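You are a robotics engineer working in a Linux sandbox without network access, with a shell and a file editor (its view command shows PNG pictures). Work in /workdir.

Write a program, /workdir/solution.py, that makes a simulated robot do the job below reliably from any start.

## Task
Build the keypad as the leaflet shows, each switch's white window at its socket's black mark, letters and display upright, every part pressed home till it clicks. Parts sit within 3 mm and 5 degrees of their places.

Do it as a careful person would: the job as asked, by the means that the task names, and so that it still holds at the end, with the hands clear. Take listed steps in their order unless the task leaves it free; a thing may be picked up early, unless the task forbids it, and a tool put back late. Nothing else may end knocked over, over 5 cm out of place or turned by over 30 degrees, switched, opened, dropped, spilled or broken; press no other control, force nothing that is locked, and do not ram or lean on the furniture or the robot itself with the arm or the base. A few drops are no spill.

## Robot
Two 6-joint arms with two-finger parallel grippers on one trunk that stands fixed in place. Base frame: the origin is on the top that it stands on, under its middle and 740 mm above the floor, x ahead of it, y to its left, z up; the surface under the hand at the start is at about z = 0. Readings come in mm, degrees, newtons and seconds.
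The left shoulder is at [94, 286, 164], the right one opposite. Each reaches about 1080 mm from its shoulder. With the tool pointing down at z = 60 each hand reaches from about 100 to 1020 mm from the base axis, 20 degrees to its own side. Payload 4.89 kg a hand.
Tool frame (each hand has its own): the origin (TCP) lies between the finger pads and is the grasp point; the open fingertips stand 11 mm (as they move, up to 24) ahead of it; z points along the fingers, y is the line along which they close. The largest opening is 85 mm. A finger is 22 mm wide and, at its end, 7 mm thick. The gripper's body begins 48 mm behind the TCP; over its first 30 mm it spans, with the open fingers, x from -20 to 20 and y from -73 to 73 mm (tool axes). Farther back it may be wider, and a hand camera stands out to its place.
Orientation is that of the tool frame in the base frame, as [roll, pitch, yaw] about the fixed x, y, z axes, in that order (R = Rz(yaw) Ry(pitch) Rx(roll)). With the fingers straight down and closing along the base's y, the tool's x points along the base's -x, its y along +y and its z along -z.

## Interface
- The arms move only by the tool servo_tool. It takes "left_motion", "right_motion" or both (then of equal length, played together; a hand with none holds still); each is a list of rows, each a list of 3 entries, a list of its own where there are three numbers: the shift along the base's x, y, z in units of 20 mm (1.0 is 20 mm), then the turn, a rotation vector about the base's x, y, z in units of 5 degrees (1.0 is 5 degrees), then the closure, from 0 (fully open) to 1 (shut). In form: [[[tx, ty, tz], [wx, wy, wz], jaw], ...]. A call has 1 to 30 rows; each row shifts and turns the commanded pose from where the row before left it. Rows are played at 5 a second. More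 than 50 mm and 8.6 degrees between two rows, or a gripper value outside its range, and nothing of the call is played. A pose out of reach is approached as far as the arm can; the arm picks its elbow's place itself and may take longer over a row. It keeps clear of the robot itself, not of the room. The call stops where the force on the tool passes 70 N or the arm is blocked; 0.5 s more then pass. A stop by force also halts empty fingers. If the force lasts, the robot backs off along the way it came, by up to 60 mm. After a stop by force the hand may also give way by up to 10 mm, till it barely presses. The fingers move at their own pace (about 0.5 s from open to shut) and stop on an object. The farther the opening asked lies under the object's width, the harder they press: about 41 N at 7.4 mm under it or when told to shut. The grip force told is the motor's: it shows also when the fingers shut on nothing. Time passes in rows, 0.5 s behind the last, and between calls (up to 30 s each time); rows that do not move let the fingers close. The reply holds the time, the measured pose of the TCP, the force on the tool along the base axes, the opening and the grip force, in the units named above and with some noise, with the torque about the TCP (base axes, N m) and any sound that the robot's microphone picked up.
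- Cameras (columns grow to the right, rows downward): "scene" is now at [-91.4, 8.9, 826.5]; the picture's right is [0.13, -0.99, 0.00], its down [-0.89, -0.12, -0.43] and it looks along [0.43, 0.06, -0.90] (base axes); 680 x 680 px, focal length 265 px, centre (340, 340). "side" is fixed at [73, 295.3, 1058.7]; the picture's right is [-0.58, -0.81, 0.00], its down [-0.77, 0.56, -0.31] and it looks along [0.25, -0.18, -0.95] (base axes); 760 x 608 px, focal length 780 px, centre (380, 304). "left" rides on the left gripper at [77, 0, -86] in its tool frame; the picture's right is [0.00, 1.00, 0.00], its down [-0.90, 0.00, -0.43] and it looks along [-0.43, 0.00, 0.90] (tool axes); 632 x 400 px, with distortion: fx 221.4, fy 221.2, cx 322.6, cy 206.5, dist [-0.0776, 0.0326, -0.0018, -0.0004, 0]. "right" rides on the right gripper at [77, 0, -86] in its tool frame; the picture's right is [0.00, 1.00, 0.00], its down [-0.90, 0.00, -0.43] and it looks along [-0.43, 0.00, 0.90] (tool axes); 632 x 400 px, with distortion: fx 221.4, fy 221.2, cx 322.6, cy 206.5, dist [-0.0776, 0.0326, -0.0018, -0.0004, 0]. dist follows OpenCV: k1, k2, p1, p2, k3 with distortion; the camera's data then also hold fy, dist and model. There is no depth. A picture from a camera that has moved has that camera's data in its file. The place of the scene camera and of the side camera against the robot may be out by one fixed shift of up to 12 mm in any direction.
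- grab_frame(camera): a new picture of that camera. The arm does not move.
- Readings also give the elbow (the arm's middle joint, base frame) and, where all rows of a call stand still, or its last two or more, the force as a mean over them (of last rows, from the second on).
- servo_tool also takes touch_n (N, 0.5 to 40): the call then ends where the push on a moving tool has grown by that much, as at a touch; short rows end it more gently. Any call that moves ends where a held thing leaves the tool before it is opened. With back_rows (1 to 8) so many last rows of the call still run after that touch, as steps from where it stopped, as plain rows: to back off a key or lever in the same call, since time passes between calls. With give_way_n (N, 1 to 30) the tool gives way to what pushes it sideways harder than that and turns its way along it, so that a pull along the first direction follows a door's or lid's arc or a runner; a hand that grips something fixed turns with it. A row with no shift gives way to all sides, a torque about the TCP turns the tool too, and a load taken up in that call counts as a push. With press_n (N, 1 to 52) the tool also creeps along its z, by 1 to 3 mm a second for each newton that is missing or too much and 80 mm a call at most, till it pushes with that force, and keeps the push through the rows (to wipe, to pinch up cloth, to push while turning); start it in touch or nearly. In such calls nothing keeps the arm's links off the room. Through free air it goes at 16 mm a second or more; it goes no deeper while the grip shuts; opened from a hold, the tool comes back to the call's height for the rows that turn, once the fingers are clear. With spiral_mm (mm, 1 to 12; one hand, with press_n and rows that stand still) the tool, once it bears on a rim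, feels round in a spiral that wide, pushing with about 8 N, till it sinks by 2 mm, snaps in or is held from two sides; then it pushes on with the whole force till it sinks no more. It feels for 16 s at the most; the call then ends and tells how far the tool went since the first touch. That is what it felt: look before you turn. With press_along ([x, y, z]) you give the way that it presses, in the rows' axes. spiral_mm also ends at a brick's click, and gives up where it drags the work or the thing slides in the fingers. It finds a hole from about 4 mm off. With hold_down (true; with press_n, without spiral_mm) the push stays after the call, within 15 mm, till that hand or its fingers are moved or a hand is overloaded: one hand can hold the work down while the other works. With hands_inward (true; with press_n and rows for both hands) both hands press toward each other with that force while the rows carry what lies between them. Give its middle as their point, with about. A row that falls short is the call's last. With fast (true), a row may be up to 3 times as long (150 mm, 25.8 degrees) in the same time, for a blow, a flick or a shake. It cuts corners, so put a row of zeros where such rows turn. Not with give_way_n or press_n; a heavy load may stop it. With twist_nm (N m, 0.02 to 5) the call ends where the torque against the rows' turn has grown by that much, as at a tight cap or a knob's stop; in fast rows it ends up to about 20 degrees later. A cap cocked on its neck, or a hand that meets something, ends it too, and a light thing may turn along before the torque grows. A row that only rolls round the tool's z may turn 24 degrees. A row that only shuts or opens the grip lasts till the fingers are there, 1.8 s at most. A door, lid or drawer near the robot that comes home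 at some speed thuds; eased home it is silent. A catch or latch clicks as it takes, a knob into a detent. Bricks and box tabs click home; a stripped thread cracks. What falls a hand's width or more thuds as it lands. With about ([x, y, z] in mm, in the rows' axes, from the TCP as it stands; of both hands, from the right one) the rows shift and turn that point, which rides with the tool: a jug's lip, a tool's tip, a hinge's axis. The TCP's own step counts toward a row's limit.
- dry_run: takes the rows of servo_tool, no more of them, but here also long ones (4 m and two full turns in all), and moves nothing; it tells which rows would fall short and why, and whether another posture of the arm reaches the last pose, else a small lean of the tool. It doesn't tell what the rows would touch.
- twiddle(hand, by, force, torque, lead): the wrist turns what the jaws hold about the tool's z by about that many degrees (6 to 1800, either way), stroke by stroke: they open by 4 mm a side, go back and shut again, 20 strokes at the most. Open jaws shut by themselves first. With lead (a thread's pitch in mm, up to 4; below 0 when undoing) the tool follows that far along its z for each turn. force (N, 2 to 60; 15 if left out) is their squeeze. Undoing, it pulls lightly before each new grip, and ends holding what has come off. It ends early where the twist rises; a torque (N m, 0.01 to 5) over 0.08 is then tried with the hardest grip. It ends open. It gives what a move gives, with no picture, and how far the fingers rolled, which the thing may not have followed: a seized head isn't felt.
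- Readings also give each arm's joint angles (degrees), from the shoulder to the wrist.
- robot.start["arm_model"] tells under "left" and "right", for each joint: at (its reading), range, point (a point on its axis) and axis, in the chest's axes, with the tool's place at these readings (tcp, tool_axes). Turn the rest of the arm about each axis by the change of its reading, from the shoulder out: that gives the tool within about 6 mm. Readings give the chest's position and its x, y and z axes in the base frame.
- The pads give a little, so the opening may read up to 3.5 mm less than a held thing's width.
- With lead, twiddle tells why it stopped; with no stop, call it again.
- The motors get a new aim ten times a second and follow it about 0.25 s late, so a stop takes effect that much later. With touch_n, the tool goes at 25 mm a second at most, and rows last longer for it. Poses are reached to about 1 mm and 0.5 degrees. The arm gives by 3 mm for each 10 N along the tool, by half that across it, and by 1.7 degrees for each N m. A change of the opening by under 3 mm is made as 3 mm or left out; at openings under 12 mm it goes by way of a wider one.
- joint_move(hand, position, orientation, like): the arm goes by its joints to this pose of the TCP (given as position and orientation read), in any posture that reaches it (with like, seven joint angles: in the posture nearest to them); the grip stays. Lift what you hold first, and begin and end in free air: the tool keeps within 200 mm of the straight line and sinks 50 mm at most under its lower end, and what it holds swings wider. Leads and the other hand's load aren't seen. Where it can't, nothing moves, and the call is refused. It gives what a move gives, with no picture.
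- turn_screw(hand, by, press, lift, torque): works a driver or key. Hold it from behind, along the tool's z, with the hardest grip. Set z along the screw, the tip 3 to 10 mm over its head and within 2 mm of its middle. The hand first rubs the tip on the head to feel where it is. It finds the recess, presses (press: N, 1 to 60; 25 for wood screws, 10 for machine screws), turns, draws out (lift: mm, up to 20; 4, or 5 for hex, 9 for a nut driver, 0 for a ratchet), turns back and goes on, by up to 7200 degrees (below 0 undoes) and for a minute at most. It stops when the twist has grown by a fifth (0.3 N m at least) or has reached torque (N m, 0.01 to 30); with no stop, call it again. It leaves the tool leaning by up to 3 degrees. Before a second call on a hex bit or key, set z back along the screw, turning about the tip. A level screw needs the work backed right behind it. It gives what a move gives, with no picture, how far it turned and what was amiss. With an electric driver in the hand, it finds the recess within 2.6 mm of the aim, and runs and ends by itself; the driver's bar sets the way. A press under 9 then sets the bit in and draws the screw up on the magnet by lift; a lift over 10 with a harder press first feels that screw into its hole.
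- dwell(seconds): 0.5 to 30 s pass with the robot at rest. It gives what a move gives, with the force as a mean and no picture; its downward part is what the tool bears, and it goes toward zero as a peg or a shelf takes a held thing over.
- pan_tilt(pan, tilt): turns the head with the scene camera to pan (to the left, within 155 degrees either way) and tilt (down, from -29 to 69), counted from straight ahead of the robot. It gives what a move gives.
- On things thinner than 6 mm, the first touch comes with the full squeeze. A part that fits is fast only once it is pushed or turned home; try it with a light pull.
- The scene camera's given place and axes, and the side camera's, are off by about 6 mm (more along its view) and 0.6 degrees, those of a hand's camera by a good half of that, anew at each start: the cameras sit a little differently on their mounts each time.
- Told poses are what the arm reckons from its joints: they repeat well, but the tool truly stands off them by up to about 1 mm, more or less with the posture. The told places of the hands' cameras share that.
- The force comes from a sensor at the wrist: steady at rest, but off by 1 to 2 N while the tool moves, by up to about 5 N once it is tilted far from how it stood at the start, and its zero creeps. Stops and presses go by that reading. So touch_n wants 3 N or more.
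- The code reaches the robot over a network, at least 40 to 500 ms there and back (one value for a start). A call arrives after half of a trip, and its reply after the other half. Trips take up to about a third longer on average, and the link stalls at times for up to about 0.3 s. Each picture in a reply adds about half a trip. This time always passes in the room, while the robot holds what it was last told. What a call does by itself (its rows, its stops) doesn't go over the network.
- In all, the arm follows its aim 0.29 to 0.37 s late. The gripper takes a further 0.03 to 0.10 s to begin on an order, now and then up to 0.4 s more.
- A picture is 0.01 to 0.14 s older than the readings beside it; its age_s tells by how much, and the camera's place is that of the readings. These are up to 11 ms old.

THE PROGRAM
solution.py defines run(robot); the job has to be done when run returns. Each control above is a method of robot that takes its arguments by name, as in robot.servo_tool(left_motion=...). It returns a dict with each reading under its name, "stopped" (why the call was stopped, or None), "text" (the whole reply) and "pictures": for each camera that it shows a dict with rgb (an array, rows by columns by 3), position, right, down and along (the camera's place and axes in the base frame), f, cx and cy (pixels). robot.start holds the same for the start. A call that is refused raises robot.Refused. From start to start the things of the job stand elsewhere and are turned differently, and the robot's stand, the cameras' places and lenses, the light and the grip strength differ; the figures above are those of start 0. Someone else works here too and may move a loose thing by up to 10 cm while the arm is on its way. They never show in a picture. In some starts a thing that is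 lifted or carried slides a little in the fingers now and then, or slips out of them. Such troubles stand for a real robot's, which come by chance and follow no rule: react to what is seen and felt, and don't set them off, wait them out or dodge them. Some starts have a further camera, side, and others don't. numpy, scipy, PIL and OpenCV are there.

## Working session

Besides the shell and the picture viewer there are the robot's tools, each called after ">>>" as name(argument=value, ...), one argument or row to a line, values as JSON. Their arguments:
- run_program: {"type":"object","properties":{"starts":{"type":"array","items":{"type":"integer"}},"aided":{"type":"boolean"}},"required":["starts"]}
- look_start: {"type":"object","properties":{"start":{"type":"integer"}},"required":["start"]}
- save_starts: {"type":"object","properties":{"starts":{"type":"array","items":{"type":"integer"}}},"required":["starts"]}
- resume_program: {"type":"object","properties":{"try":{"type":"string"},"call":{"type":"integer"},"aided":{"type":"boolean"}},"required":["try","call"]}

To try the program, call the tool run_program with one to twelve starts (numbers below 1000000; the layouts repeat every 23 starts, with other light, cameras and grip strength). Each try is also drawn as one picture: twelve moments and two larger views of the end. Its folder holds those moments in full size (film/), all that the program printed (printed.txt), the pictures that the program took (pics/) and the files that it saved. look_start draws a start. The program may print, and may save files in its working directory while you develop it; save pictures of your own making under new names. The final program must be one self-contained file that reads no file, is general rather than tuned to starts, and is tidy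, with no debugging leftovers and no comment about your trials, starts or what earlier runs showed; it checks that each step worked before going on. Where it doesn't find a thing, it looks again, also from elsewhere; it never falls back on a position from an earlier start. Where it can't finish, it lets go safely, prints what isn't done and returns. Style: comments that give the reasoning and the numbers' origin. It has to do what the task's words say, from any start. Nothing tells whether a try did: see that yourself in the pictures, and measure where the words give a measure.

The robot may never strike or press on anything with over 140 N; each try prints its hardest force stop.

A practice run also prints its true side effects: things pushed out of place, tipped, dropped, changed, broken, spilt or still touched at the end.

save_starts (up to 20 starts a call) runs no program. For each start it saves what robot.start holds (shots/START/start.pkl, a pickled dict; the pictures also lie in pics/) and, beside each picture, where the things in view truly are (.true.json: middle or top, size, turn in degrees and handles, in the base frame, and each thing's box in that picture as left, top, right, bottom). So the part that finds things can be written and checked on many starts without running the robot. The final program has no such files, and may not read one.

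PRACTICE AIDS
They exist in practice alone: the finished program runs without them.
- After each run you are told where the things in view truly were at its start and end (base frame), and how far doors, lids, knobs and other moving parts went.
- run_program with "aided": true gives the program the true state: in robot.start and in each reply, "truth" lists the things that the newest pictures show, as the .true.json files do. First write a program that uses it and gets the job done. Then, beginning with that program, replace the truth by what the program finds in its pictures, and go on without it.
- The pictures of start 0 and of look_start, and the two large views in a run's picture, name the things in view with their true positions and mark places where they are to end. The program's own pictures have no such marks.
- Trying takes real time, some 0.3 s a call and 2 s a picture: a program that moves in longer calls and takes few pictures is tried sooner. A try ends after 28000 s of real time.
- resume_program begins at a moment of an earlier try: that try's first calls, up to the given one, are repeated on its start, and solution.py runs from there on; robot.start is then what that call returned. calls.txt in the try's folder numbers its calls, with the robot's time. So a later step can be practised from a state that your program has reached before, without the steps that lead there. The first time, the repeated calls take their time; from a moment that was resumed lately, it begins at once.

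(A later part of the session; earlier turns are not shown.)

```bash
cd /workdir; cat src/70_scout.py src/80_grasp.py
```

```text
# ------------------------------------------------------------ keeping track of the bench

class Spot:
    """A loose part or a tray. A part's shape and frame are known once it has been inspected."""

    def __init__(self, colour, place, shape=None):
        self.votes, self.place, self.size = Counter({colour: 1e-9}), np.array(place), 0.0
        self.shape, self.frame = shape, None
        self.misses = 0
        self.failed = []        # tool poses from which it could not be taken

    @property
    def colour(self):
        return self.votes.most_common(1)[0][0]

    def add(self, blob):
        """Near pictures count far more than distant ones."""
        weight = blob.range ** -3
        self.votes[blob.colour] += weight
        share = weight / self.votes.total()
        self.misses = 0
        self.size += share * (np.sqrt(blob.narrow * blob.long) - self.size)
        if blob.frame is not None:
            self.frame, self.place = blob.frame, blob.place
        elif self.frame is None:
            self.place += share * (blob.place - self.place)

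    def box(self):
        if self.colour == "tray":
            return Box(self.frame, TRAY_HALF + [3, 3, -2], gap=0.5)     # fingertips may come down on its top
        if self.frame is not None:
            return Box(self.frame @ pose(self.shape.middle), self.shape.half, gap=2)
        return Box(pose(self.place + UP), (0, 0, 2), 0.68 * max(self.size, 16))


class Scout:
    """Finds things with the cameras, and notes in the room what each picture shows."""

    def __init__(self, hands):
        self.hands, self.room = hands, hands.room
        self.white = {}
        self.last_seen = None       # where to begin looking for a part that has gone

    def clear_the_view(self):
        """Takes both arms out of the head's view, before anything is known about the bench."""
        hands = self.hands
        for hand in HANDS:      # at 390 mm the fingers pass over the leaflet, wherever it stands
            hands.shift(hand, UP * max(0, 390 - hands.tool(hand)[2, 3]), step=35)
        for hand in HANDS:      # drawn in before swinging back, so as to miss the wall
            hands.go(hand, np.array([-50, 330, 390, 0, 90, 0]))
            hands.park(hand)

    def look_round(self):
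        """Finds the big things, calibrates each hand's camera and surveys the bench."""
        hands, room = self.hands, self.room
        for hand in HANDS:
            hands.park(hand)
        self.look_from_head()
        views = []
        for hand in HANDS:
            side = -MIRROR[hand][1]
            self.find_case(hand)
            self.calibrate(hand)
            views += itertools.islice(self.sweep(room.case[:3, 3] + [0, 200 * side, 0], 330, hand), 6)
            views.append(hands.look(apply(room.leaflet, (-60, side * SHEET_WIDTH / 3, 0)), 300, 5, 10, hands=[hand]))
        leaflet, contrast = match_leaflet([view for view in views if view], room.leaflet[:3, 3], 60,
                                          yaw_of(room.leaflet) + np.arange(-6, 7), 3)
        say("leaflet", change(room.leaflet, leaflet), contrast)  # dev
        if contrast > 0.17:     # a true match gives 0.2 to 0.3
            room.leaflet, room.doubt = leaflet, 4.0

    def look_from_head(self):
        for pan, tilt in ((0, 62), (20, 58), (-20, 58), (0, 69)):
            self.hands.call("pan_tilt", pan=pan, tilt=tilt)
            view = self.hands.picture("scene")
            if self.room.leaflet is None:
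                leaflet, contrast = match_leaflet([view], (520, 0), 400, range(-45, 46, 3), 8)
                if contrast < 0.12:
                    continue
                self.room.bench, self.room.leaflet = find_bench(view), leaflet
            case, match = match_case(view, (300, 0), 400, range(0, 360, 5), 3, self.room.tall_boxes())
            say("head", self.room.bench.ravel(), self.room.leaflet[:2, 3], case[:2, 3], yaw_of(case), match)  # dev
            if match > 0.4:
                self.room.case = case
                return
        raise DeadEnd("the case and the leaflet were not both found")

    # -- the case

    def measure_case(self, view, least):
        """Corrects the case's pose from its edges in a picture, if at least that share of them is where it should be."""
        room = self.room
        case, share, _ = fit_edges([view], room.case_edges(view.eye), room.case, (4, 4, 2.5, 2), (5, 5, 1, 3),
                                   room.tall_boxes() + room.fittings())
        say("   case", *change(room.case, case)[0], change(room.case, case)[1][2], "share", share)  # dev
        if share > least:
            room.case = case
        return share > least

    def find_case(self, hand):
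        """Finds the case with a hand's camera, though it may have been pushed a hand's width and turned."""
        room, eyes = self.room, []
        for distance, reach in ((240, 50), (330, 130), (330, 130), (400, 250)):
            view = self.hands.look(room.case[:3, 3], distance, 10, 10, eyes, [hand])
            if view is None:
                continue
            eyes.append(view.eye)
            rough, match = match_case(view, room.case[:3, 3], reach, range(0, 360, 5), 3, room.tall_boxes())
            say("  find case", match)  # dev
            if match > 0.4:
                before = room.case
                room.case = match_case(view, rough[:3, 3], 8, yaw_of(rough) + np.arange(-4, 4.1), 1.5)[0]
                if self.measure_case(view, 0.6):
                    room.case[2, 3] = PLATE_Z
                    return
                room.case = before
        raise Setback("the case is not where it was")

    def calibrate(self, hand):
        """Finds how the hand's camera really sits, and how it shows white, from six views of the case."""
        room, views = self.room, []
        for x, distance, lean in ((-50, 160, -15), (50, 160, -15), (0, 150, 0), (-50, 150, 25), (50, 150, 0),
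                                  (0, 170, -25), (0, 200, -15), (0, 200, 15)):
            view = self.hands.look(apply(room.case, (x, 0, 0)), distance, lean, 10, [v.eye for v in views], [hand])
            seen, match = match_case(view, room.case[:3, 3], 14, [yaw_of(room.case)], 1) if view else (None, 0)
            if match > 0.4:
                view.frame = moved(view.frame, room.case[:3, 3] - seen[:3, 3])
                views.append(view)
            if len(views) == 6:
                break
        if len(views) < 4:
            raise Setback(f"the {hand} camera had too few views of the case")
        case, share, mount = fit_edges(views, room.case_edges(), room.case, (6, 4, 4, 2.5, 2), (5, 5, 0.1, 3),
                                       room.tall_boxes(), remount=True)
        say(hand, "calibrated", case[:3, 3], yaw_of(case), share, *change(np.eye(4), mount))  # dev
        if share < 0.87:        # nearly all agree, unless the case was moved meanwhile
            raise Setback(f"the {hand} camera's views of the case disagree")
        room.case, self.hands.mount[hand] = case, mount
        plate = apply(case, grid(np.arange(-110, 111, 10), [-36, 0], 0))
        self.white[hand] = np.median(np.concatenate(
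            [tint(view.sample(view.rgb, plate)).reshape(-1, 2)[view.sees(plate.reshape(-1, 3))] for view in views]), 0)

    # -- loose things

    def note(self, view):
        """Brings the spots up to date with a picture; gives each spot's blob in it."""
        def may_hide(blob, spot):       # parts that touch make one blob; a whole one of its own colour is its double
            return norm(blob.place - spot.place) < 16 and (blob.is_cut or blob.colour != spot.colour)

        room, seen = self.room, {}
        blobs = find_blobs(view, self.white[view.hand], room)
        for blob in (blob for blob in blobs if not blob.is_cut):
            is_tray = blob.colour == "tray"
            known = [(norm(spot.place - blob.place), k) for k, spot in enumerate(room.spots)
                     if (spot.colour == "tray") == is_tray and spot not in seen]
            distance, k = min(known, default=(np.inf, 0))
            if distance > (30 if is_tray else 12 + 0.015 * blob.range):
                room.spots.append(Spot(blob.colour, blob.place))
                k = -1
            room.spots[k].add(blob)
            seen[room.spots[k]] = blob
        for spot in [spot for spot in room.spots if spot not in seen]:
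            outline = (apply(spot.frame, block(-90, 90, -34, 34, 0)) if spot.colour == "tray"
                       else spot.place + square(24, 0))
            if (norm(spot.place - view.eye) < 400 and room.shows(view, outline).all()
                    and not room.case_box().hides(view.eye, outline).any()
                    and not any(may_hide(blob, spot) for blob in blobs)):
                spot.misses += 1
                if spot.misses >= (5 if spot.colour == "tray" else 2):
                    say("   gone", spot.colour, spot.place)  # dev
                    room.spots.remove(spot)
        return seen

    def sweep(self, middle, radius, hand=None):
        """Looks over the bench, round middle first, and gives each picture as it is taken."""
        room = self.room
        places = grid(np.arange(room.bench[0, 0] + 15, room.bench[1, 0], 30), np.arange(-780, 781, 30), 9).reshape(-1, 3)
        places = places[norm(places - middle, axis=1) < 1.5 * radius]
        solid = room.tall_boxes() + [Box(pose(SHOULDER * m), (0, 0, 200), 70) for m in MIRROR.values()]
        places = places[np.min([box.distance(places) for box in solid], axis=0) > 5]
        places[room.case_box().distance(places) < 0, 2] += PLATE_Z
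        eyes = []
        while len(places):
            apart = norm(places[:, None] - places, axis=-1)
            worth = (apart < 140) @ np.exp(-(norm(places - middle, axis=1) / radius) ** 2)
            side = -MIRROR[hand or self.hands.active][1]
            best = np.argmax(worth * np.where(side * places[:, 1] > -60, 1, 0.01 if hand else 0.4))
            view = self.hands.look(places[best], 280, 15, 15, eyes[-1:], hand and [hand])
            unseen = apart[best] > (20 if view else 70)
            if view:
                eyes.append(view.eye)
                self.note(view)
                shown = np.all([room.shows(view, places + corner) for corner in square(24, 0)], axis=0)
                shown &= ~room.case_box().hides(view.eye, places)
                unseen &= ~shown | (norm(places - view.eye, axis=1) > 430)
                yield view
            places = places[unseen]

    def inspect(self, spot, limit, expected=None):
        """Looks at a spot closely from two sides or more, until it is clear what lies there and how.

        limit is the share of the pictures that may stay unexplained. expected is a step whose part may
        be in its place, where its outline has to be drawn rather than found.
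        """
        room, sightings, eyes = self.room, [], []
        spot.shape = spot.frame = None
        # Seen from the side, a tipped switch may hide all its white marks; hence the view from above.
        for distance, lean in ((115, -30), (115, -30), (150, 0), (115, -30), (115, -30), (115, -30)):
            view = self.hands.look(spot.place, distance, lean, 8, eyes)
            if view is None:
                continue
            eyes.append(view.eye)
            view.screens = room.screens_at(spot.place)
            if expected:
                frame = moved(room.home(expected), SEATS[expected.shape.kind].rest * UP)
                if not shows_colour(view, self.white[view.hand], expected, frame):
                    say("  not at home", shows_colour.share)  # dev
                    return False
                sightings.append((view, hull_of(view.project(apply(frame, expected.shape.corners)))))
            elif blob := self.note(view).get(spot):
                sightings.append((view, blob.hull))
            elif spot not in room.spots:
                return False
            if len(sightings) < 2 or sightings[-1][0] is not view:
                continue
            floors = room.floors_at(spot.place)
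            shape, frame, unexplained, lead = recognise(sightings, spot.colour, spot.place, floors)
            say("  seen", spot.colour, shape.kind, frame[:3, 3], "yaw", yaw_of(frame), "tilt", tilt_of(frame), "un", unexplained, "lead", lead, "size", spot.size)  # dev
            if unexplained > limit:     # it may have been moved between the pictures
                del sightings[0]
                continue
            spot.shape, spot.frame = shape, grounded(shape, frame, floors)
            spot.place = apply(spot.frame, shape.middle)
            room.spots = [other for other in room.spots       # no other part can be that near
                          if other is spot or other.colour == "tray" or norm((other.place - spot.place)[:2]) > 13]
            if lead > 0.25 or len(sightings) > 3:
                break
        return spot.shape is not None

    def find(self, step):
        """The spot of the part for a step, freshly inspected."""
        room = self.room
        usual_size = {"switch": 15.5, "cap": 18.0, "knob": 23.0, "display": 32.0}[step.shape.kind]

        def is_it(spot):
            return spot.shape is step.shape and (step.shape is KNOB or spot.colour == step.colour)

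        def sweeps():
            """Each number is how often a spot may have been looked at in vain, and still be worth a look."""
            yield 0
            for middle, radius, patience in ((self.last_seen, 100, 0), (None, 450, 0), (None, 700, 1)):
                middle = room.case[:3, 3] if middle is None else middle
                yield from (patience for _ in self.sweep(middle, radius))
                yield patience + 1

        own_place = Spot(step.colour, apply(room.home(step), step.shape.middle))
        if self.last_seen is not None and norm((self.last_seen - own_place.place)[:2]) < 40:
            if self.inspect(own_place, 0.4, step) and is_it(own_place):
                room.spots = [spot for spot in room.spots if norm(spot.place - own_place.place) > 14] + [own_place]
                return own_place
        looks = Counter()
        for patience in sweeps():
            while likely := [spot for spot in room.spots if looks[spot] <= patience and (
                    is_it(spot) or (patience or not spot.shape) and spot.votes[step.colour] > 0.15 * spot.votes.total())]:
                spot = min(likely, key=lambda s: (not is_it(s), abs(s.size - usual_size)))
                self.last_seen = spot.place.copy()
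                # A part by itself leaves under 0.14 unexplained; among others it leaves more.
                if self.inspect(spot, 0.22 + 0.1 * patience) and is_it(spot):
                    return spot
                looks[spot] += 1
        raise DeadEnd(f"{step.name} was not found")


# ------------------------------------------------------------------ choosing a grasp
# A hold is a part's pose in the tool frame. Parts are always taken and set down straight from above,
# by way of a gate: the same pose, high enough for the hand's camera to see both part and place.

FINGER_PLAY = 4.5       # between each finger and the part as the hand comes down, and as it leaves
LEANS = (0, -14, 14, -27, 27, -39, 39, -50, 50)
Grasp = namedtuple("Grasp", "hand hold width rest")     # rest: the pose to set it down in; None if it can be fitted


def gate(tool):
    return moved(tool, 40 * UP)


def fitting_tools(step, hold):
    """Tool poses in the case's frame that put a held part home; a round one may be turned any way."""
    spins = range(0, 360, 15) if step.shape.round else (0,)
    return [level(*step.at, SEATS[step.shape.kind].home, spin) @ inv(hold) for spin in spins]


def pressing_tools(step, lean):
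    """Tool poses in the case's frame that put the shut fingers' tips on top of a part at home."""
    top = SEATS[step.shape.kind].home + 2 * step.shape.middle[2]
    return [level(*step.at, top, yaw) @ pose(turn=(0, lean, 0)) @ FINGERS_DOWN @ pose((0, 0, -fingertip(0)))
            for yaw in range(0, 360, 30)]


def width_in(shape, hold):
    return np.ptp(apply(hold, shape.corners)[:, 1])


def fitting_holds(shape):
    """The holds in which a part can be pressed home, each with a cost.

    There is no room for fingers between the keys, so these close across the row. A lean gives
    the pads less of the part, and a switch has none to spare.
    """
    seat = SEATS[shape.kind]
    spins = range(0, 360, 15) if shape.round else (0, 90, 180, 270) if shape is DISPLAY else (0, 180)
    for spin, lean in itertools.product(spins, (0,) if shape is SWITCH else (0, -10, 10)):
        height = seat.grip + 0.8 * FINGER_HALF * abs(np.sin(np.radians(lean)))      # for the tips' lower corner
        tool = level(seat.aside, 0, height, spin) @ pose(turn=(0, lean, 0)) @ FINGERS_DOWN
        width = width_in(shape, inv(tool))
        yield inv(tool @ pose((0, 0, -fingertip(width)))), 4 * abs(lean) + 2 * width


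def carrying_holds(shape, frame):
    """Holds in which to move a part that cannot be fitted as it lies, each with a resting pose and a cost.

    With the fingers closing along the line that it has tipped about, a change of the hand's lean
    sets it down more upright. Any other hold only gets it out of a tight corner. A flat part is
    let go 20 degrees early and falls onto its face, since fingers that lean more would miss it.
    """
    early = 0 if shape is SWITCH else 20
    middle, tilt = apply(frame, shape.middle), tilt_of(frame)
    tipped = 10 < tilt < 170
    heading = np.degrees(np.arctan2(frame[1, 2], frame[0, 2])) if tipped else yaw_of(frame)
    for yaw, lean, aside in itertools.product(range(0, 360, 15), LEANS, (0, -4, 4, -8, 8)):
        tool = level(*middle, heading + yaw) @ pose(turn=(0, lean, 0)) @ FINGERS_DOWN
        hold = inv(tool) @ frame
        is_square = np.abs(hold[1, :3]).max() > 0.97 or shape.round and abs(hold[1, 2]) < 0.2
        # A display on its back has to go over its long edge; off the short one it would fall back.
        can_turn = is_square and (yaw % 180 == 0 if tipped else shape is not DISPLAY or yaw % 180 == 90)
        for new_tilt in [t + early for t in shape.tilts if can_turn and 10 + early < tilt - t < 105] + [tilt]:
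            turn = (new_tilt - tilt) * (-1 if tipped and yaw else 1)
            if abs(lean + turn) > 56:
                continue
            # Both poses with the part's middle at the origin, to see how deep the fingers may go.
            tools = [pose(turn=(0, angle, 0)) @ FINGERS_DOWN for angle in (lean, lean + turn)]
            deepest = min((-shape.lowest(t @ hold) - 2 + aside * t[2, 0] - FINGER_HALF * abs(t[2, 0])) / -t[2, 2]
                          for t in tools)
            left_to_do = 0 if new_tilt < 25 else 0.7 if new_tilt < 45 else 1.2 if new_tilt < 125 else 2.2
            # The tips go well past a switch's flange, which is about its middle, or end level with it.
            for depth in {min(deepest, most) for most in (4.5, 0.4)} if deepest > -3 else ():
                shifted = pose((-aside, 0, fingertip(width_in(shape, hold)) - depth)) @ hold
                rest = moved(tools[1] @ hold, -shape.lowest(tools[1] @ hold) * UP)
                yield shifted, rest, (150 * left_to_do + 200 * (new_tilt == tilt) + 200 * (not is_square)
                                      + max(abs(lean), abs(lean + turn)) - 12 * depth + 0.7 * aside ** 2
                                      + width_in(shape, hold))


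class Planner:
    """Chooses the hand, the hold and, where a part must be turned or moved first, a place for that."""

    def __init__(self, hands):
        self.hands, self.room = hands, hands.room

    def room_for(self, hand, tools, opening, boxes):
        """The room that the arm has at each tool pose and at its gate."""
        postures = np.array([posture_of(hand, t) for tool in tools for t in (tool, gate(tool))])
        return self.hands.room_at(hand, postures, opening, 1.0, boxes, loaded=False).reshape(-1, 2).min(1)

    def travel(self, hand, tools):
        return np.array([norm((posture_of(hand, tool) - self.hands.posture(hand)) * POSTURE_MM) for tool in tools])

    def on_case(self, hand, tools, width):
        """Those of some tool poses in the case's frame that the hand can take, the best first."""
        placed = [self.room.case @ tool for tool in tools]
        room = self.room_for(hand, placed, width + 2 * FINGER_PLAY, self.room.tall_boxes())
        order = np.argsort(0.02 * self.travel(hand, placed) - np.minimum(room, 15))
        return [tools[k] for k in order if room[k] > 0]

    def resting_poses(self, hand, shape, hold, rest, near):
        """Free places on the bench, within easy reach of both arms, to set a part down in the pose rest."""
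        places = grid(np.arange(200, 601, 25), np.arange(-450, 451, 25), 9).reshape(-1, 3)
        tall = self.room.tall_boxes()
        free = np.min([box.distance(places) - 70 * any(box.frame is t.frame for t in tall) for box in
                       self.room.boxes()[len(tall):] + tall]
                      + [norm(places - SHOULDER * m * [1, 1, 0], axis=1) - 230 for m in MIRROR.values()], axis=0)
        cost = 0.3 * norm(places - near, axis=1) + 0.1 * np.abs(places[:, 1]) - 6 * np.minimum(free, 65)
        places = [places[k] for k in np.argsort(cost)[:40:3] if free[k] > 30]
        rests = [level(*place[:2], 0, yaw) @ rest for place in places for yaw in range(0, 360, 30)]
        if not rests:
            return []
        tools = [rest @ inv(hold) for rest in rests]
        room = self.room_for(hand, tools, width_in(shape, hold) + 2 * FINGER_PLAY, self.room.boxes())
        leans = np.array([np.abs(posture_of(hand, tool)[3:] - [0, 90, 0]) @ [1, 1.5, 0.2] for tool in tools])
        order = np.argsort(np.arange(len(rests)) // 12 * 10 + leans + 0.03 * self.travel(hand, tools))
        return [rests[k] for k in order if room[k] > 0]

    def grasps(self, spot, step):
        """The grasps that there is room for, the best first."""
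        shape, frame, boxes = spot.shape, spot.frame, self.room.boxes(but=spot)
        fitting = [(hold, None, cost) for hold, cost in fitting_holds(shape)] * bool(tilt_of(frame) < 45)
        for options in (fitting, carrying_holds(shape, frame)):
            options, ranked = list(options), []
            tools = np.array([frame @ inv(hold) for hold, _, _ in options]).reshape(-1, 4, 4)
            widths = np.array([width_in(shape, hold) for hold, _, _ in options])
            costs = np.array([cost for _, _, cost in options])
            for failed in spot.failed:      # next try another lean, and soon another line to close along
                costs += 50 * (np.einsum("nij,ij->n", tools[:, :3, :3], failed[:3, :3]) > 2.95)
                costs += 110 * (np.abs(tools[:, :3, 1] @ failed[:3, 1]) > 0.95)
            for hand, width in itertools.product(HANDS, set(np.ceil(widths))):
                chosen = np.flatnonzero(np.ceil(widths) == width)
                room = self.room_for(hand, tools[chosen], width + 2 * FINGER_PLAY, boxes)
                reach = norm(spot.place - SHOULDER * MIRROR[hand])      # a stretched arm is less exact
                extra = (30 * (hand != self.hands.active) + 0.3 * max(0, reach - 550) - 4 * np.minimum(room, 5)
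                         + 0.01 * self.travel(hand, tools[chosen]))
                ranked += [(costs[k] + more, hand, k) for k, more, fits in zip(chosen, extra, room > 0) if fits]
            for cost, hand, k in sorted(ranked):
                hold, rest, _ = options[k]
                if self.room_for(hand, [tools[k]], widths[k], boxes)[0] < 0:
                    continue        # the fingers would close on a neighbour as well
                if rest is None and cost < 260 and self.on_case(hand, fitting_tools(step, hold), widths[k]):
                    yield Grasp(hand, hold, widths[k], None)
                elif rest is not None and self.resting_poses(hand, shape, hold, rest, spot.place):
                    yield Grasp(hand, hold, widths[k], rest)
```

```bash
cd /workdir; cat src/90_job.py; cat dev/wrap.py
```

```text
# ------------------------------------------------------------------------- the job

TOUCH = 5.0             # N; the wrist's reading is off by up to 2 N while it moves
HELD_PUSH = 30.0        # N; from about there on a part slides up between the pads
HARDEST_PUSH = 52.0     # N; push fits take up to 45 N, and the robot stops itself at 70
GIVE = 0.4              # mm that the arm yields for each newton of a push


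class Job:
    """Builds the keypad a part at a time; a step that fails is undone and begun anew."""

    def __init__(self, robot):
        self.room = Room()
        self.hands = Hands(robot, self.room)
        self.scout, self.planner = Scout(self.hands), Planner(self.hands)
        self.shape = self.hold = None       # of the part in the hand
        self.doubted = []                   # steps whose cap has been taken off again to be looked at

    def build(self):
        self.scout.clear_the_view()
        for _ in range(3):
            try:
                self.scout.look_round()
                break
            except Setback as setback:
                print(f"looking round: {setback}")
                say("SETBACK0", setback)  # dev
        else:
            raise DeadEnd("the bench could not be surveyed")
        for step in STEPS:
            self.fit(step)
            self.room.fitted.append(step)

    def fit(self, step):
        """Fits a part. Only a snap that was heard, and then the part seen in its place, count."""
        hands, scout = self.hands, self.scout
        hands.snapped, scout.last_seen, self.room.margin, presses = False, None, LEAFLET_MARGIN, 0
        for _ in range(16):
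            try:
                say("==", step.name, "t", hands.reply["time_s"])  # dev
                spot = scout.find(step)
                if self.is_in_place(spot, step) and (hands.snapped or presses < 2):
                    say("  AT HOME", hands.snapped)  # dev
                    self.room.spots.remove(spot)
                    if hands.snapped:
                        return
                else:
                    rest = self.pick(spot, step)
                    if rest is not None:
                        self.set_down(step.colour, rest)
                        continue
                    presses = 0
                    self.insert(step)
                if not hands.snapped:
                    presses += 1
                    self.press_with_tips(step)
                view = hands.picture(hands.active)
                if not shows_colour(view, scout.white[view.hand], step, self.room.home(step)):
                    say("  after", shows_colour.share)  # dev
                    raise Setback("it is not to be seen in its place")
                say("  after", shows_colour.share)  # dev
                return
            except Setback as setback:
                print(f"{step.name}: {setback}")
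                say("SETBACK", setback)  # dev
                self.recover(step)
        raise DeadEnd(f"{step.name} could not be fitted")

    def is_in_place(self, spot, step):
        shift, turn = change(self.room.home(step), spot.frame)
        return norm(shift) < 3.5 and tilt_of(spot.frame) < 8 and (step.shape.round or norm(turn) < 10)

    def recover(self, step):
        """Gets the hand up and empty again."""
        hands, hand = self.hands, self.hands.active
        self.scout.last_seen = apply(hands.tool(hand), (0, 0, fingertip(0))) * [1, 1, 0]
        for _ in range(3):
            try:
                if not self.is_holding():
                    self.forget_part()
                elif hands.snapped:         # it is fast, and would take the case along
                    self.let_go()
                hands.shift(hand, UP * max(0, 85 - hands.tool(hand)[2, 3]), step=8)
                if self.is_holding():
                    frame = hands.tool(hand) @ self.hold
                    frame[:3, 3] -= apply(frame, self.shape.middle)
                    self.set_down(step.colour, moved(frame, -self.shape.lowest(frame) * UP))
                self.forget_part()
                return hands.grip(hand, AJAR)
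            except Setback as setback:
                print(f"{step.name}: {setback}")
                say("SETBACK2", setback)  # dev
        raise DeadEnd(f"{step.name} could not be set down")

    # -- taking and setting down

    def is_holding(self):
        return self.hold is not None and self.hands.width(self.hands.active) > 8

    def forget_part(self):
        self.shape = self.hold = self.hands.load[self.hands.active] = None

    def check_grip(self):
        if not self.is_holding():
            raise Setback("it slipped out of the fingers")

    def go_to_gate(self, hand, tools):
        """Goes to the gate of the first of the poses that the arm can get to; gives its number."""
        for number, tool in enumerate(itertools.islice(tools, 6)):
            if legs := self.hands.plan(hand, gate(tool), beyond=[tool]):
                self.hands.follow(hand, legs)
                return number
        raise Setback("the arm has no way there")

    def pick(self, spot, step):
        """Takes up a part in the best way that the arm agrees to.

        Gives the pose to set it down in, or None if it can be fitted as it is held.
        """
        hands, shape = self.hands, spot.shape
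        for grasp in itertools.islice(self.planner.grasps(spot, step), 10):
            hand, tool = grasp.hand, spot.frame @ inv(grasp.hold)
            hands.use(hand)
            spot.failed.append(tool)
            if legs := hands.plan(hand, gate(tool), beyond=[tool]):
                break
        else:
            self.room.margin = 0.0
            raise Setback("the fingers have no room round it")
        say("  grasp", hand, posture_of(hand, tool).round(), "width", grasp.width, "rest", None if grasp.rest is None else tilt_of(grasp.rest))  # dev
        hands.follow(hand, legs)
        hands.grip(hand, grasp.width + 2 * FINGER_PLAY)

        # A last look from the gate: it may have been moved, and the arm errs differently in each posture.
        view = hands.picture(hand)
        self.scout.note(view)
        view.screens = self.room.screens_at(spot.place)
        frame, unexplained = track([view], shape, spot.frame, (1.5, 1.5, 0, 0, 0, 0 if shape.round else 3))
        say("  pre", *change(spot.frame, frame), "un", unexplained)  # dev
        _DBG.append((view.index, shape, frame))  # dev
        if shape.letter in EVEN_LETTERS: say("  upright", uprightness(view, shape.letter, frame))  # dev
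        tool = frame @ inv(grasp.hold)
        if unexplained > 0.3 or norm(change(spot.frame, frame)[0]) > 3.5:
            raise Setback("it is no longer where it was")
        if shape.letter in EVEN_LETTERS and grasp.rest is None and uprightness(view, shape.letter, frame) < -0.5:
            raise Setback("its letter now seems to stand the other way")
        if self.planner.room_for(hand, [tool], hands.width(hand), self.room.boxes(but=spot))[0] < -1.5:
            raise Setback("something is in the fingers' way")
        hands.settle(hand, moved(tool, 18 * UP), 0.4)
        if shape is SWITCH and grasp.rest is None and tilt_of(frame) < 8:
            error = self.feel_floor(tool) * UP
            frame, tool = moved(frame, error), moved(tool, error)
            hands.settle(hand, tool, 0.2)
        else:
            self.lower_to(tool)
        say("  at", *change(tool, hands.tool(hand)), hands.force(hand))  # dev
        hands.grip(hand, grasp.width - 2)       # met gently first, then with the whole grip
        hands.grip(hand, 0)
        say("  width", hands.width(hand), hands.reply[hand + "_grip_force"], hands.force(hand))  # dev
        # A good grip reads up to 1.4 mm under the part's width, one on its chamfer less. That is let pass
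        # the second time, as the pads may give by 3.5 mm. A part that is only set down may have turned.
        narrowest = 9 if grasp.rest is not None else grasp.width - (1.6 if len(spot.failed) < 2 else 4.5)
        if not narrowest < hands.width(hand) < grasp.width + 1.5:
            hands.grip(hand, grasp.width + 2 * FINGER_PLAY)
            raise Setback("the fingers did not close on it squarely")
        # The pads have centred and squared it; along the fingers it is where it was.
        hold = grasp.hold.copy()
        hold[[0, 2], 3] = (inv(hands.tool(hand)) @ frame)[[0, 2], 3]
        self.shape, self.hold, hands.load[hand], hands.snapped = shape, hold, apply(hold, shape.middle), False
        if spot in self.room.spots:
            self.room.spots.remove(spot)
        hands.shift(hand, 8 * UP, step=3, still=0)
        hands.slide(hand, gate(tool), step=10)
        self.check_grip()
        return grasp.rest

    def lower_to(self, tool, beyond=0.0):
        """Lowers the open fingers round a part, and slowly on by beyond mm till they touch something."""
        hands, hand = self.hands, self.hands.active
        path = line(hands.tool(hand), tool, 3, 6) + line(tool, moved(tool, -beyond * UP), 1.2, 6)
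        if not hands.play(hand, path, touch_n=TOUCH) and hands.tool(hand)[2, 3] > tool[2, 3] + 2.2:
            raise Setback("a finger met something")

    def feel_floor(self, tool):
        """How much higher a standing switch is than the arm reckons, from a touch on what is beside it.

        That is level with its foot, or with its flange if it hangs in a tray, or nearly so in a socket.
        """
        hands, hand, seat = self.hands, self.hands.active, SEATS["switch"]
        self.lower_to(tool, seat.grip + 3)
        tips = hands.tool(hand)[2, 3] - fingertip(hands.width(hand))
        over_foot = tips - (tool[2, 3] - fingertip(2 * SWITCH.half[1]) - seat.grip)
        say("  floor", over_foot)  # dev
        sunk = -seat.home - seat.rest * (tips > PLATE_Z - 4)
        error = min(over_foot, over_foot - sunk, key=abs)
        return error if abs(error) < 1.8 else 0.0

    def let_go(self):
        """Opens the fingers a little and draws them up."""
        hands, hand = self.hands, self.hands.active
        hands.grip(hand, hands.width(hand) + 2 * FINGER_PLAY)
        self.forget_part()
        hands.shift(hand, 40 * UP, step=8)
        hands.asked[hand] = AJAR

    def set_down(self, colour, rest):
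        """Puts the part on a free piece of the bench, in the pose rest but for place and yaw."""
        hands, hand, shape = self.hands, self.hands.active, self.shape
        for _ in range(3):
            rests = self.planner.resting_poses(hand, shape, self.hold, rest, hands.tool(hand)[:3, 3])[::3]
            frame = rests[self.go_to_gate(hand, (r @ inv(self.hold) for r in rests))]
            self.check_grip()
            view = hands.picture(hand)
            self.scout.note(view)
            if min(box.distance(frame[:3, 3]) for box in self.room.boxes()) > 25:
                break
        else:
            raise Setback("there is no free place for it")
        tool = frame @ inv(self.hold)
        hands.settle(hand, moved(tool, 8 * UP), 1)
        hands.slide(hand, moved(tool, -5 * UP), step=1, touch_n=TOUCH - 1.5)
        say("  down", *change(tool, hands.tool(hand)), hands.force(hand), hands.reply["stopped"])  # dev
        self.room.spots.append(Spot(colour, apply(frame, shape.middle), shape))
        self.scout.last_seen = frame[:3, 3]
        self.let_go()

    # -- fitting

    def come_over(self, hand, tools, width):
        """Goes to the gate of the best of some tool poses in the case's frame, and measures the case from there.

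        Gives that pose in the base frame.
        """
        for least in (0.8, 0.5, 0.5):       # once the case has been found anew, fewer edges will do
            within_reach = self.planner.on_case(hand, tools, width)
            tool = within_reach[self.go_to_gate(hand, (self.room.case @ tool for tool in within_reach))]
            view = self.hands.picture(hand)
            if self.scout.measure_case(view, least):
                return self.room.case @ tool
            self.scout.find_case(hand)
        raise Setback("the case cannot be made out")

    def press(self, most):
        """Pushes straight down in steps of 5 N till there is a snap, something slides, or the force is most.

        The arm yields sideways as it pushes, which would drag the case, so that is steered against.
        Ends with the push taken off, and tells whether something slid.
        """
        hands, hand = self.hands, self.hands.active
        unloaded, start = hands.force(hand), hands.tool(hand)[:3, 3]
        asked, force, slid = np.zeros(3), np.zeros(3), False
        while force[2] < most and not hands.snapped and not slid and asked[2] > -GIVE * most - 6:
            height, shift = hands.tool(hand)[2, 3], np.r_[0.15 * force[:2], -2.0]
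            if not hands.shift(hand, shift):
                return True
            asked += shift
            # Under 10 N a part is only finding its way down a chamfer.
            slid = force[2] > 10 and height - hands.tool(hand)[2, 3] > 0.65
            force = hands.force(hand) - unloaded
            say("    push", hands.tool(hand)[:3, 3] - start, force, hands.width(hand), hands.snapped)  # dev
        hands.shift(hand, hands.tool(hand)[:3, 3] - start - asked)
        return slid

    def feel_down(self, goal, rim):
        """Lowers the hand toward goal from over a rim till it touches; gives its height over goal."""
        hands, hand = self.hands, self.hands.active
        if hands.tool(hand)[2, 3] < goal[2, 3] + rim + 5:
            hands.shift(hand, (goal[2, 3] + rim + 7 - hands.tool(hand)[2, 3]) * UP, step=4)
        hands.settle(hand, moved(goal, (rim + 2.5) * UP))
        hands.slide(hand, moved(goal, -4 * UP), step=1, touch_n=TOUCH)
        say("  touch", *change(goal, hands.tool(hand)), hands.force(hand))  # dev
        return hands.tool(hand)[2, 3] - goal[2, 3]

    def find_seat(self, seat, aim):
        """Gets the held part down into its place, trying the likeliest spot that no miss has ruled out.

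        Vision errs by about 0.5 mm along the fingers' width and 0.3 mm across; the place takes a
        part that comes within some 0.8 mm. Heights err by up to 1.5 mm, and by more if the part has
        slid, so where a height leaves doubt the rim itself is felt, with a miss on purpose.
        """
        hands, hand = self.hands, self.hands.active
        offsets = grid(np.arange(-5, 5.1, 0.2), np.arange(-3, 3.1, 0.2), 0)
        chances = (1 + ((offsets[..., :2] / [1.2, 0.7]) ** 2).sum(-1)) ** -2
        axes, depth, rim = level(0, 0, 0, yaw_of(aim)), seat.rim - seat.rest, None
        for _ in range(12):
            offset = offsets.reshape(-1, 3)[cv2.blur(chances, (7, 7)).argmax()]
            height = self.feel_down(moved(aim, apply(axes, offset)), rim or seat.rim)
            reached = apply(inv(axes), change(aim, hands.tool(hand))[0])
            if rim and rim - depth / 2 < height < rim - 0.5:        # on the chamfer: a nudge may see it down
                self.press(7)
                height = hands.tool(hand)[2, 3] - aim[2, 3]
            say("  tried", offset[:2], reached[:2], "h", height)  # dev
            self.check_grip()
            if hands.snapped or height < (rim - depth / 2 if rim else seat.rim - max(depth / 2, 1.5)):
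                return
            if rim is None:
                rim = self.feel_down(moved(aim, apply(axes, (0, 3.5, 0))), max(height, seat.rim))
                say("  rim", rim)  # dev
                if height < rim - 0.5:
                    continue
            chances *= 1 - 0.9 * np.exp(-(((offsets - reached)[..., :2] / 0.8) ** 4).sum(-1))
        raise Setback("it does not go into its place")

    def insert(self, step):
        """Puts the held part in its place, presses it as hard as the grip allows, and lets go."""
        hands, hand = self.hands, self.hands.active
        aim = self.come_over(hand, fitting_tools(step, self.hold), hands.width(hand))
        self.check_grip()
        self.find_seat(SEATS[step.shape.kind], aim)
        slid = not hands.snapped and self.press(HELD_PUSH)
        say("  RESULT", hands.snapped, slid)  # dev
        if slid and not hands.snapped and step.shape.letter and step not in self.doubted:
            self.doubted.append(step)       # a cap that is the wrong way round sinks without a snap
            raise Setback("it did not click, and may be upside down")
        self.let_go()

    def press_with_tips(self, step):
        """Presses a part home with the shut fingers' tips, which unlike the pads cannot slide on it."""
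        hands, seat = self.hands, SEATS[step.shape.kind]
        for lean, hand in itertools.product((0, 10, -10), (hands.active, OTHER[hands.active])):
            if self.planner.on_case(hand, tools := pressing_tools(step, lean), 0):
                break
        hands.use(hand)
        goal = self.come_over(hand, tools, 0)
        hands.grip(hand, 0)
        if -2 < self.feel_down(goal, seat.rim) < seat.rest + 2.5 and self.press(HARDEST_PUSH):
            self.press(HARDEST_PUSH)        # the first push may only have taken it off a ledge
        hands.slide(hand, gate(goal), step=8)
        hands.grip(hand, AJAR)
        say("  RESULT2", hands.snapped)  # dev
        if not hands.snapped:
            raise Setback("it did not click")

    def withdraw(self):
        """Leaves the hands empty and clear of the bench, whatever went before."""
        hands, hand = self.hands, self.hands.active
        if self.is_holding():
            hands.shift(hand, -hands.tool(hand)[2, 3] * UP, step=4, touch_n=TOUCH)
            self.let_go()
        if hand:
            hands.park(hand)


def run(robot):
    job = Job(robot)
    for stage in (job.build, job.withdraw):
        try:
            stage()
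        except (Setback, DeadEnd) as trouble:
            print(f"Stopped: {trouble}.")
            say("STOPPED", trouble)  # dev
    left = [step.name for step in STEPS[len(job.room.fitted):]]
    print(f"Not fitted: {', '.join(left)}." if left else "The keypad is built; every part clicked home.")


# ---- dev wrapper: keeps every view for offline work
np.set_printoptions(precision=1, suppress=True, linewidth=200)
_VIEWS = []
_picture = Hands.picture
def _keep(self, camera):
    v = _picture(self, camera)
    d = dict(v.__dict__); d['blockers'] = [b.__dict__ for b in v.blockers]
    d.pop('screens', 0); d['rgb'] = cv2.imencode('.png', v.rgb)[1]; d['truth'] = getattr(self.robot, '_truth', None); d['width'] = self.width(v.hand or 'left')
    d['case'] = self.room.case; d['fitted'] = len(self.room.fitted)
    v.index = len(_VIEWS); _VIEWS.append(d); say('  pic', v.index, camera, 'call', self.robot.calls)
    return v
Hands.picture = _keep
_init = Job.__init__
def _note_job(self, robot): _init(self, robot); _KEEP['job'] = self
Job.__init__ = _note_job
class _Spy:
    def __init__(s, r): s._r = r; s.start = r.start; s.Refused = r.Refused; s._truth = None; s.calls = 0
    def __getattr__(s, n):
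        f = getattr(s._r, n)
        def g(**k):
            s.calls += 1; r = f(**k)
            if n == 'grab_frame': s._truth = r.get('truth')
            h = [l for l in r['text'].split('\n') if l.startswith('heard') or 'left the' in l or 'slid' in l]
            if h: say('      !', s.calls, h)
            return r
        return g
_run = run; _T0 = _time.time(); _KEEP = {}
def run(robot):
    try: _run(_Spy(robot))
    except Exception:
        import traceback; say('CRASH', traceback.format_exc()); raise
    finally:
        j = _KEEP.pop('job'); names = {id(s): n for n, s in dict(CAPS, switch=SWITCH, display=DISPLAY, knob=KNOB).items()}
        _pickle.dump(dict(views=_VIEWS, mount=j.hands.mount, case=j.room.case, leaflet=j.room.leaflet, bench=j.room.bench, white=j.scout.white,
                          dbg=[(i, names[id(s)], f) for i, s, f in _DBG]), open('views.pkl', 'wb')); say('real', _time.time() - _T0, 'cpu', _time.process_time())
```

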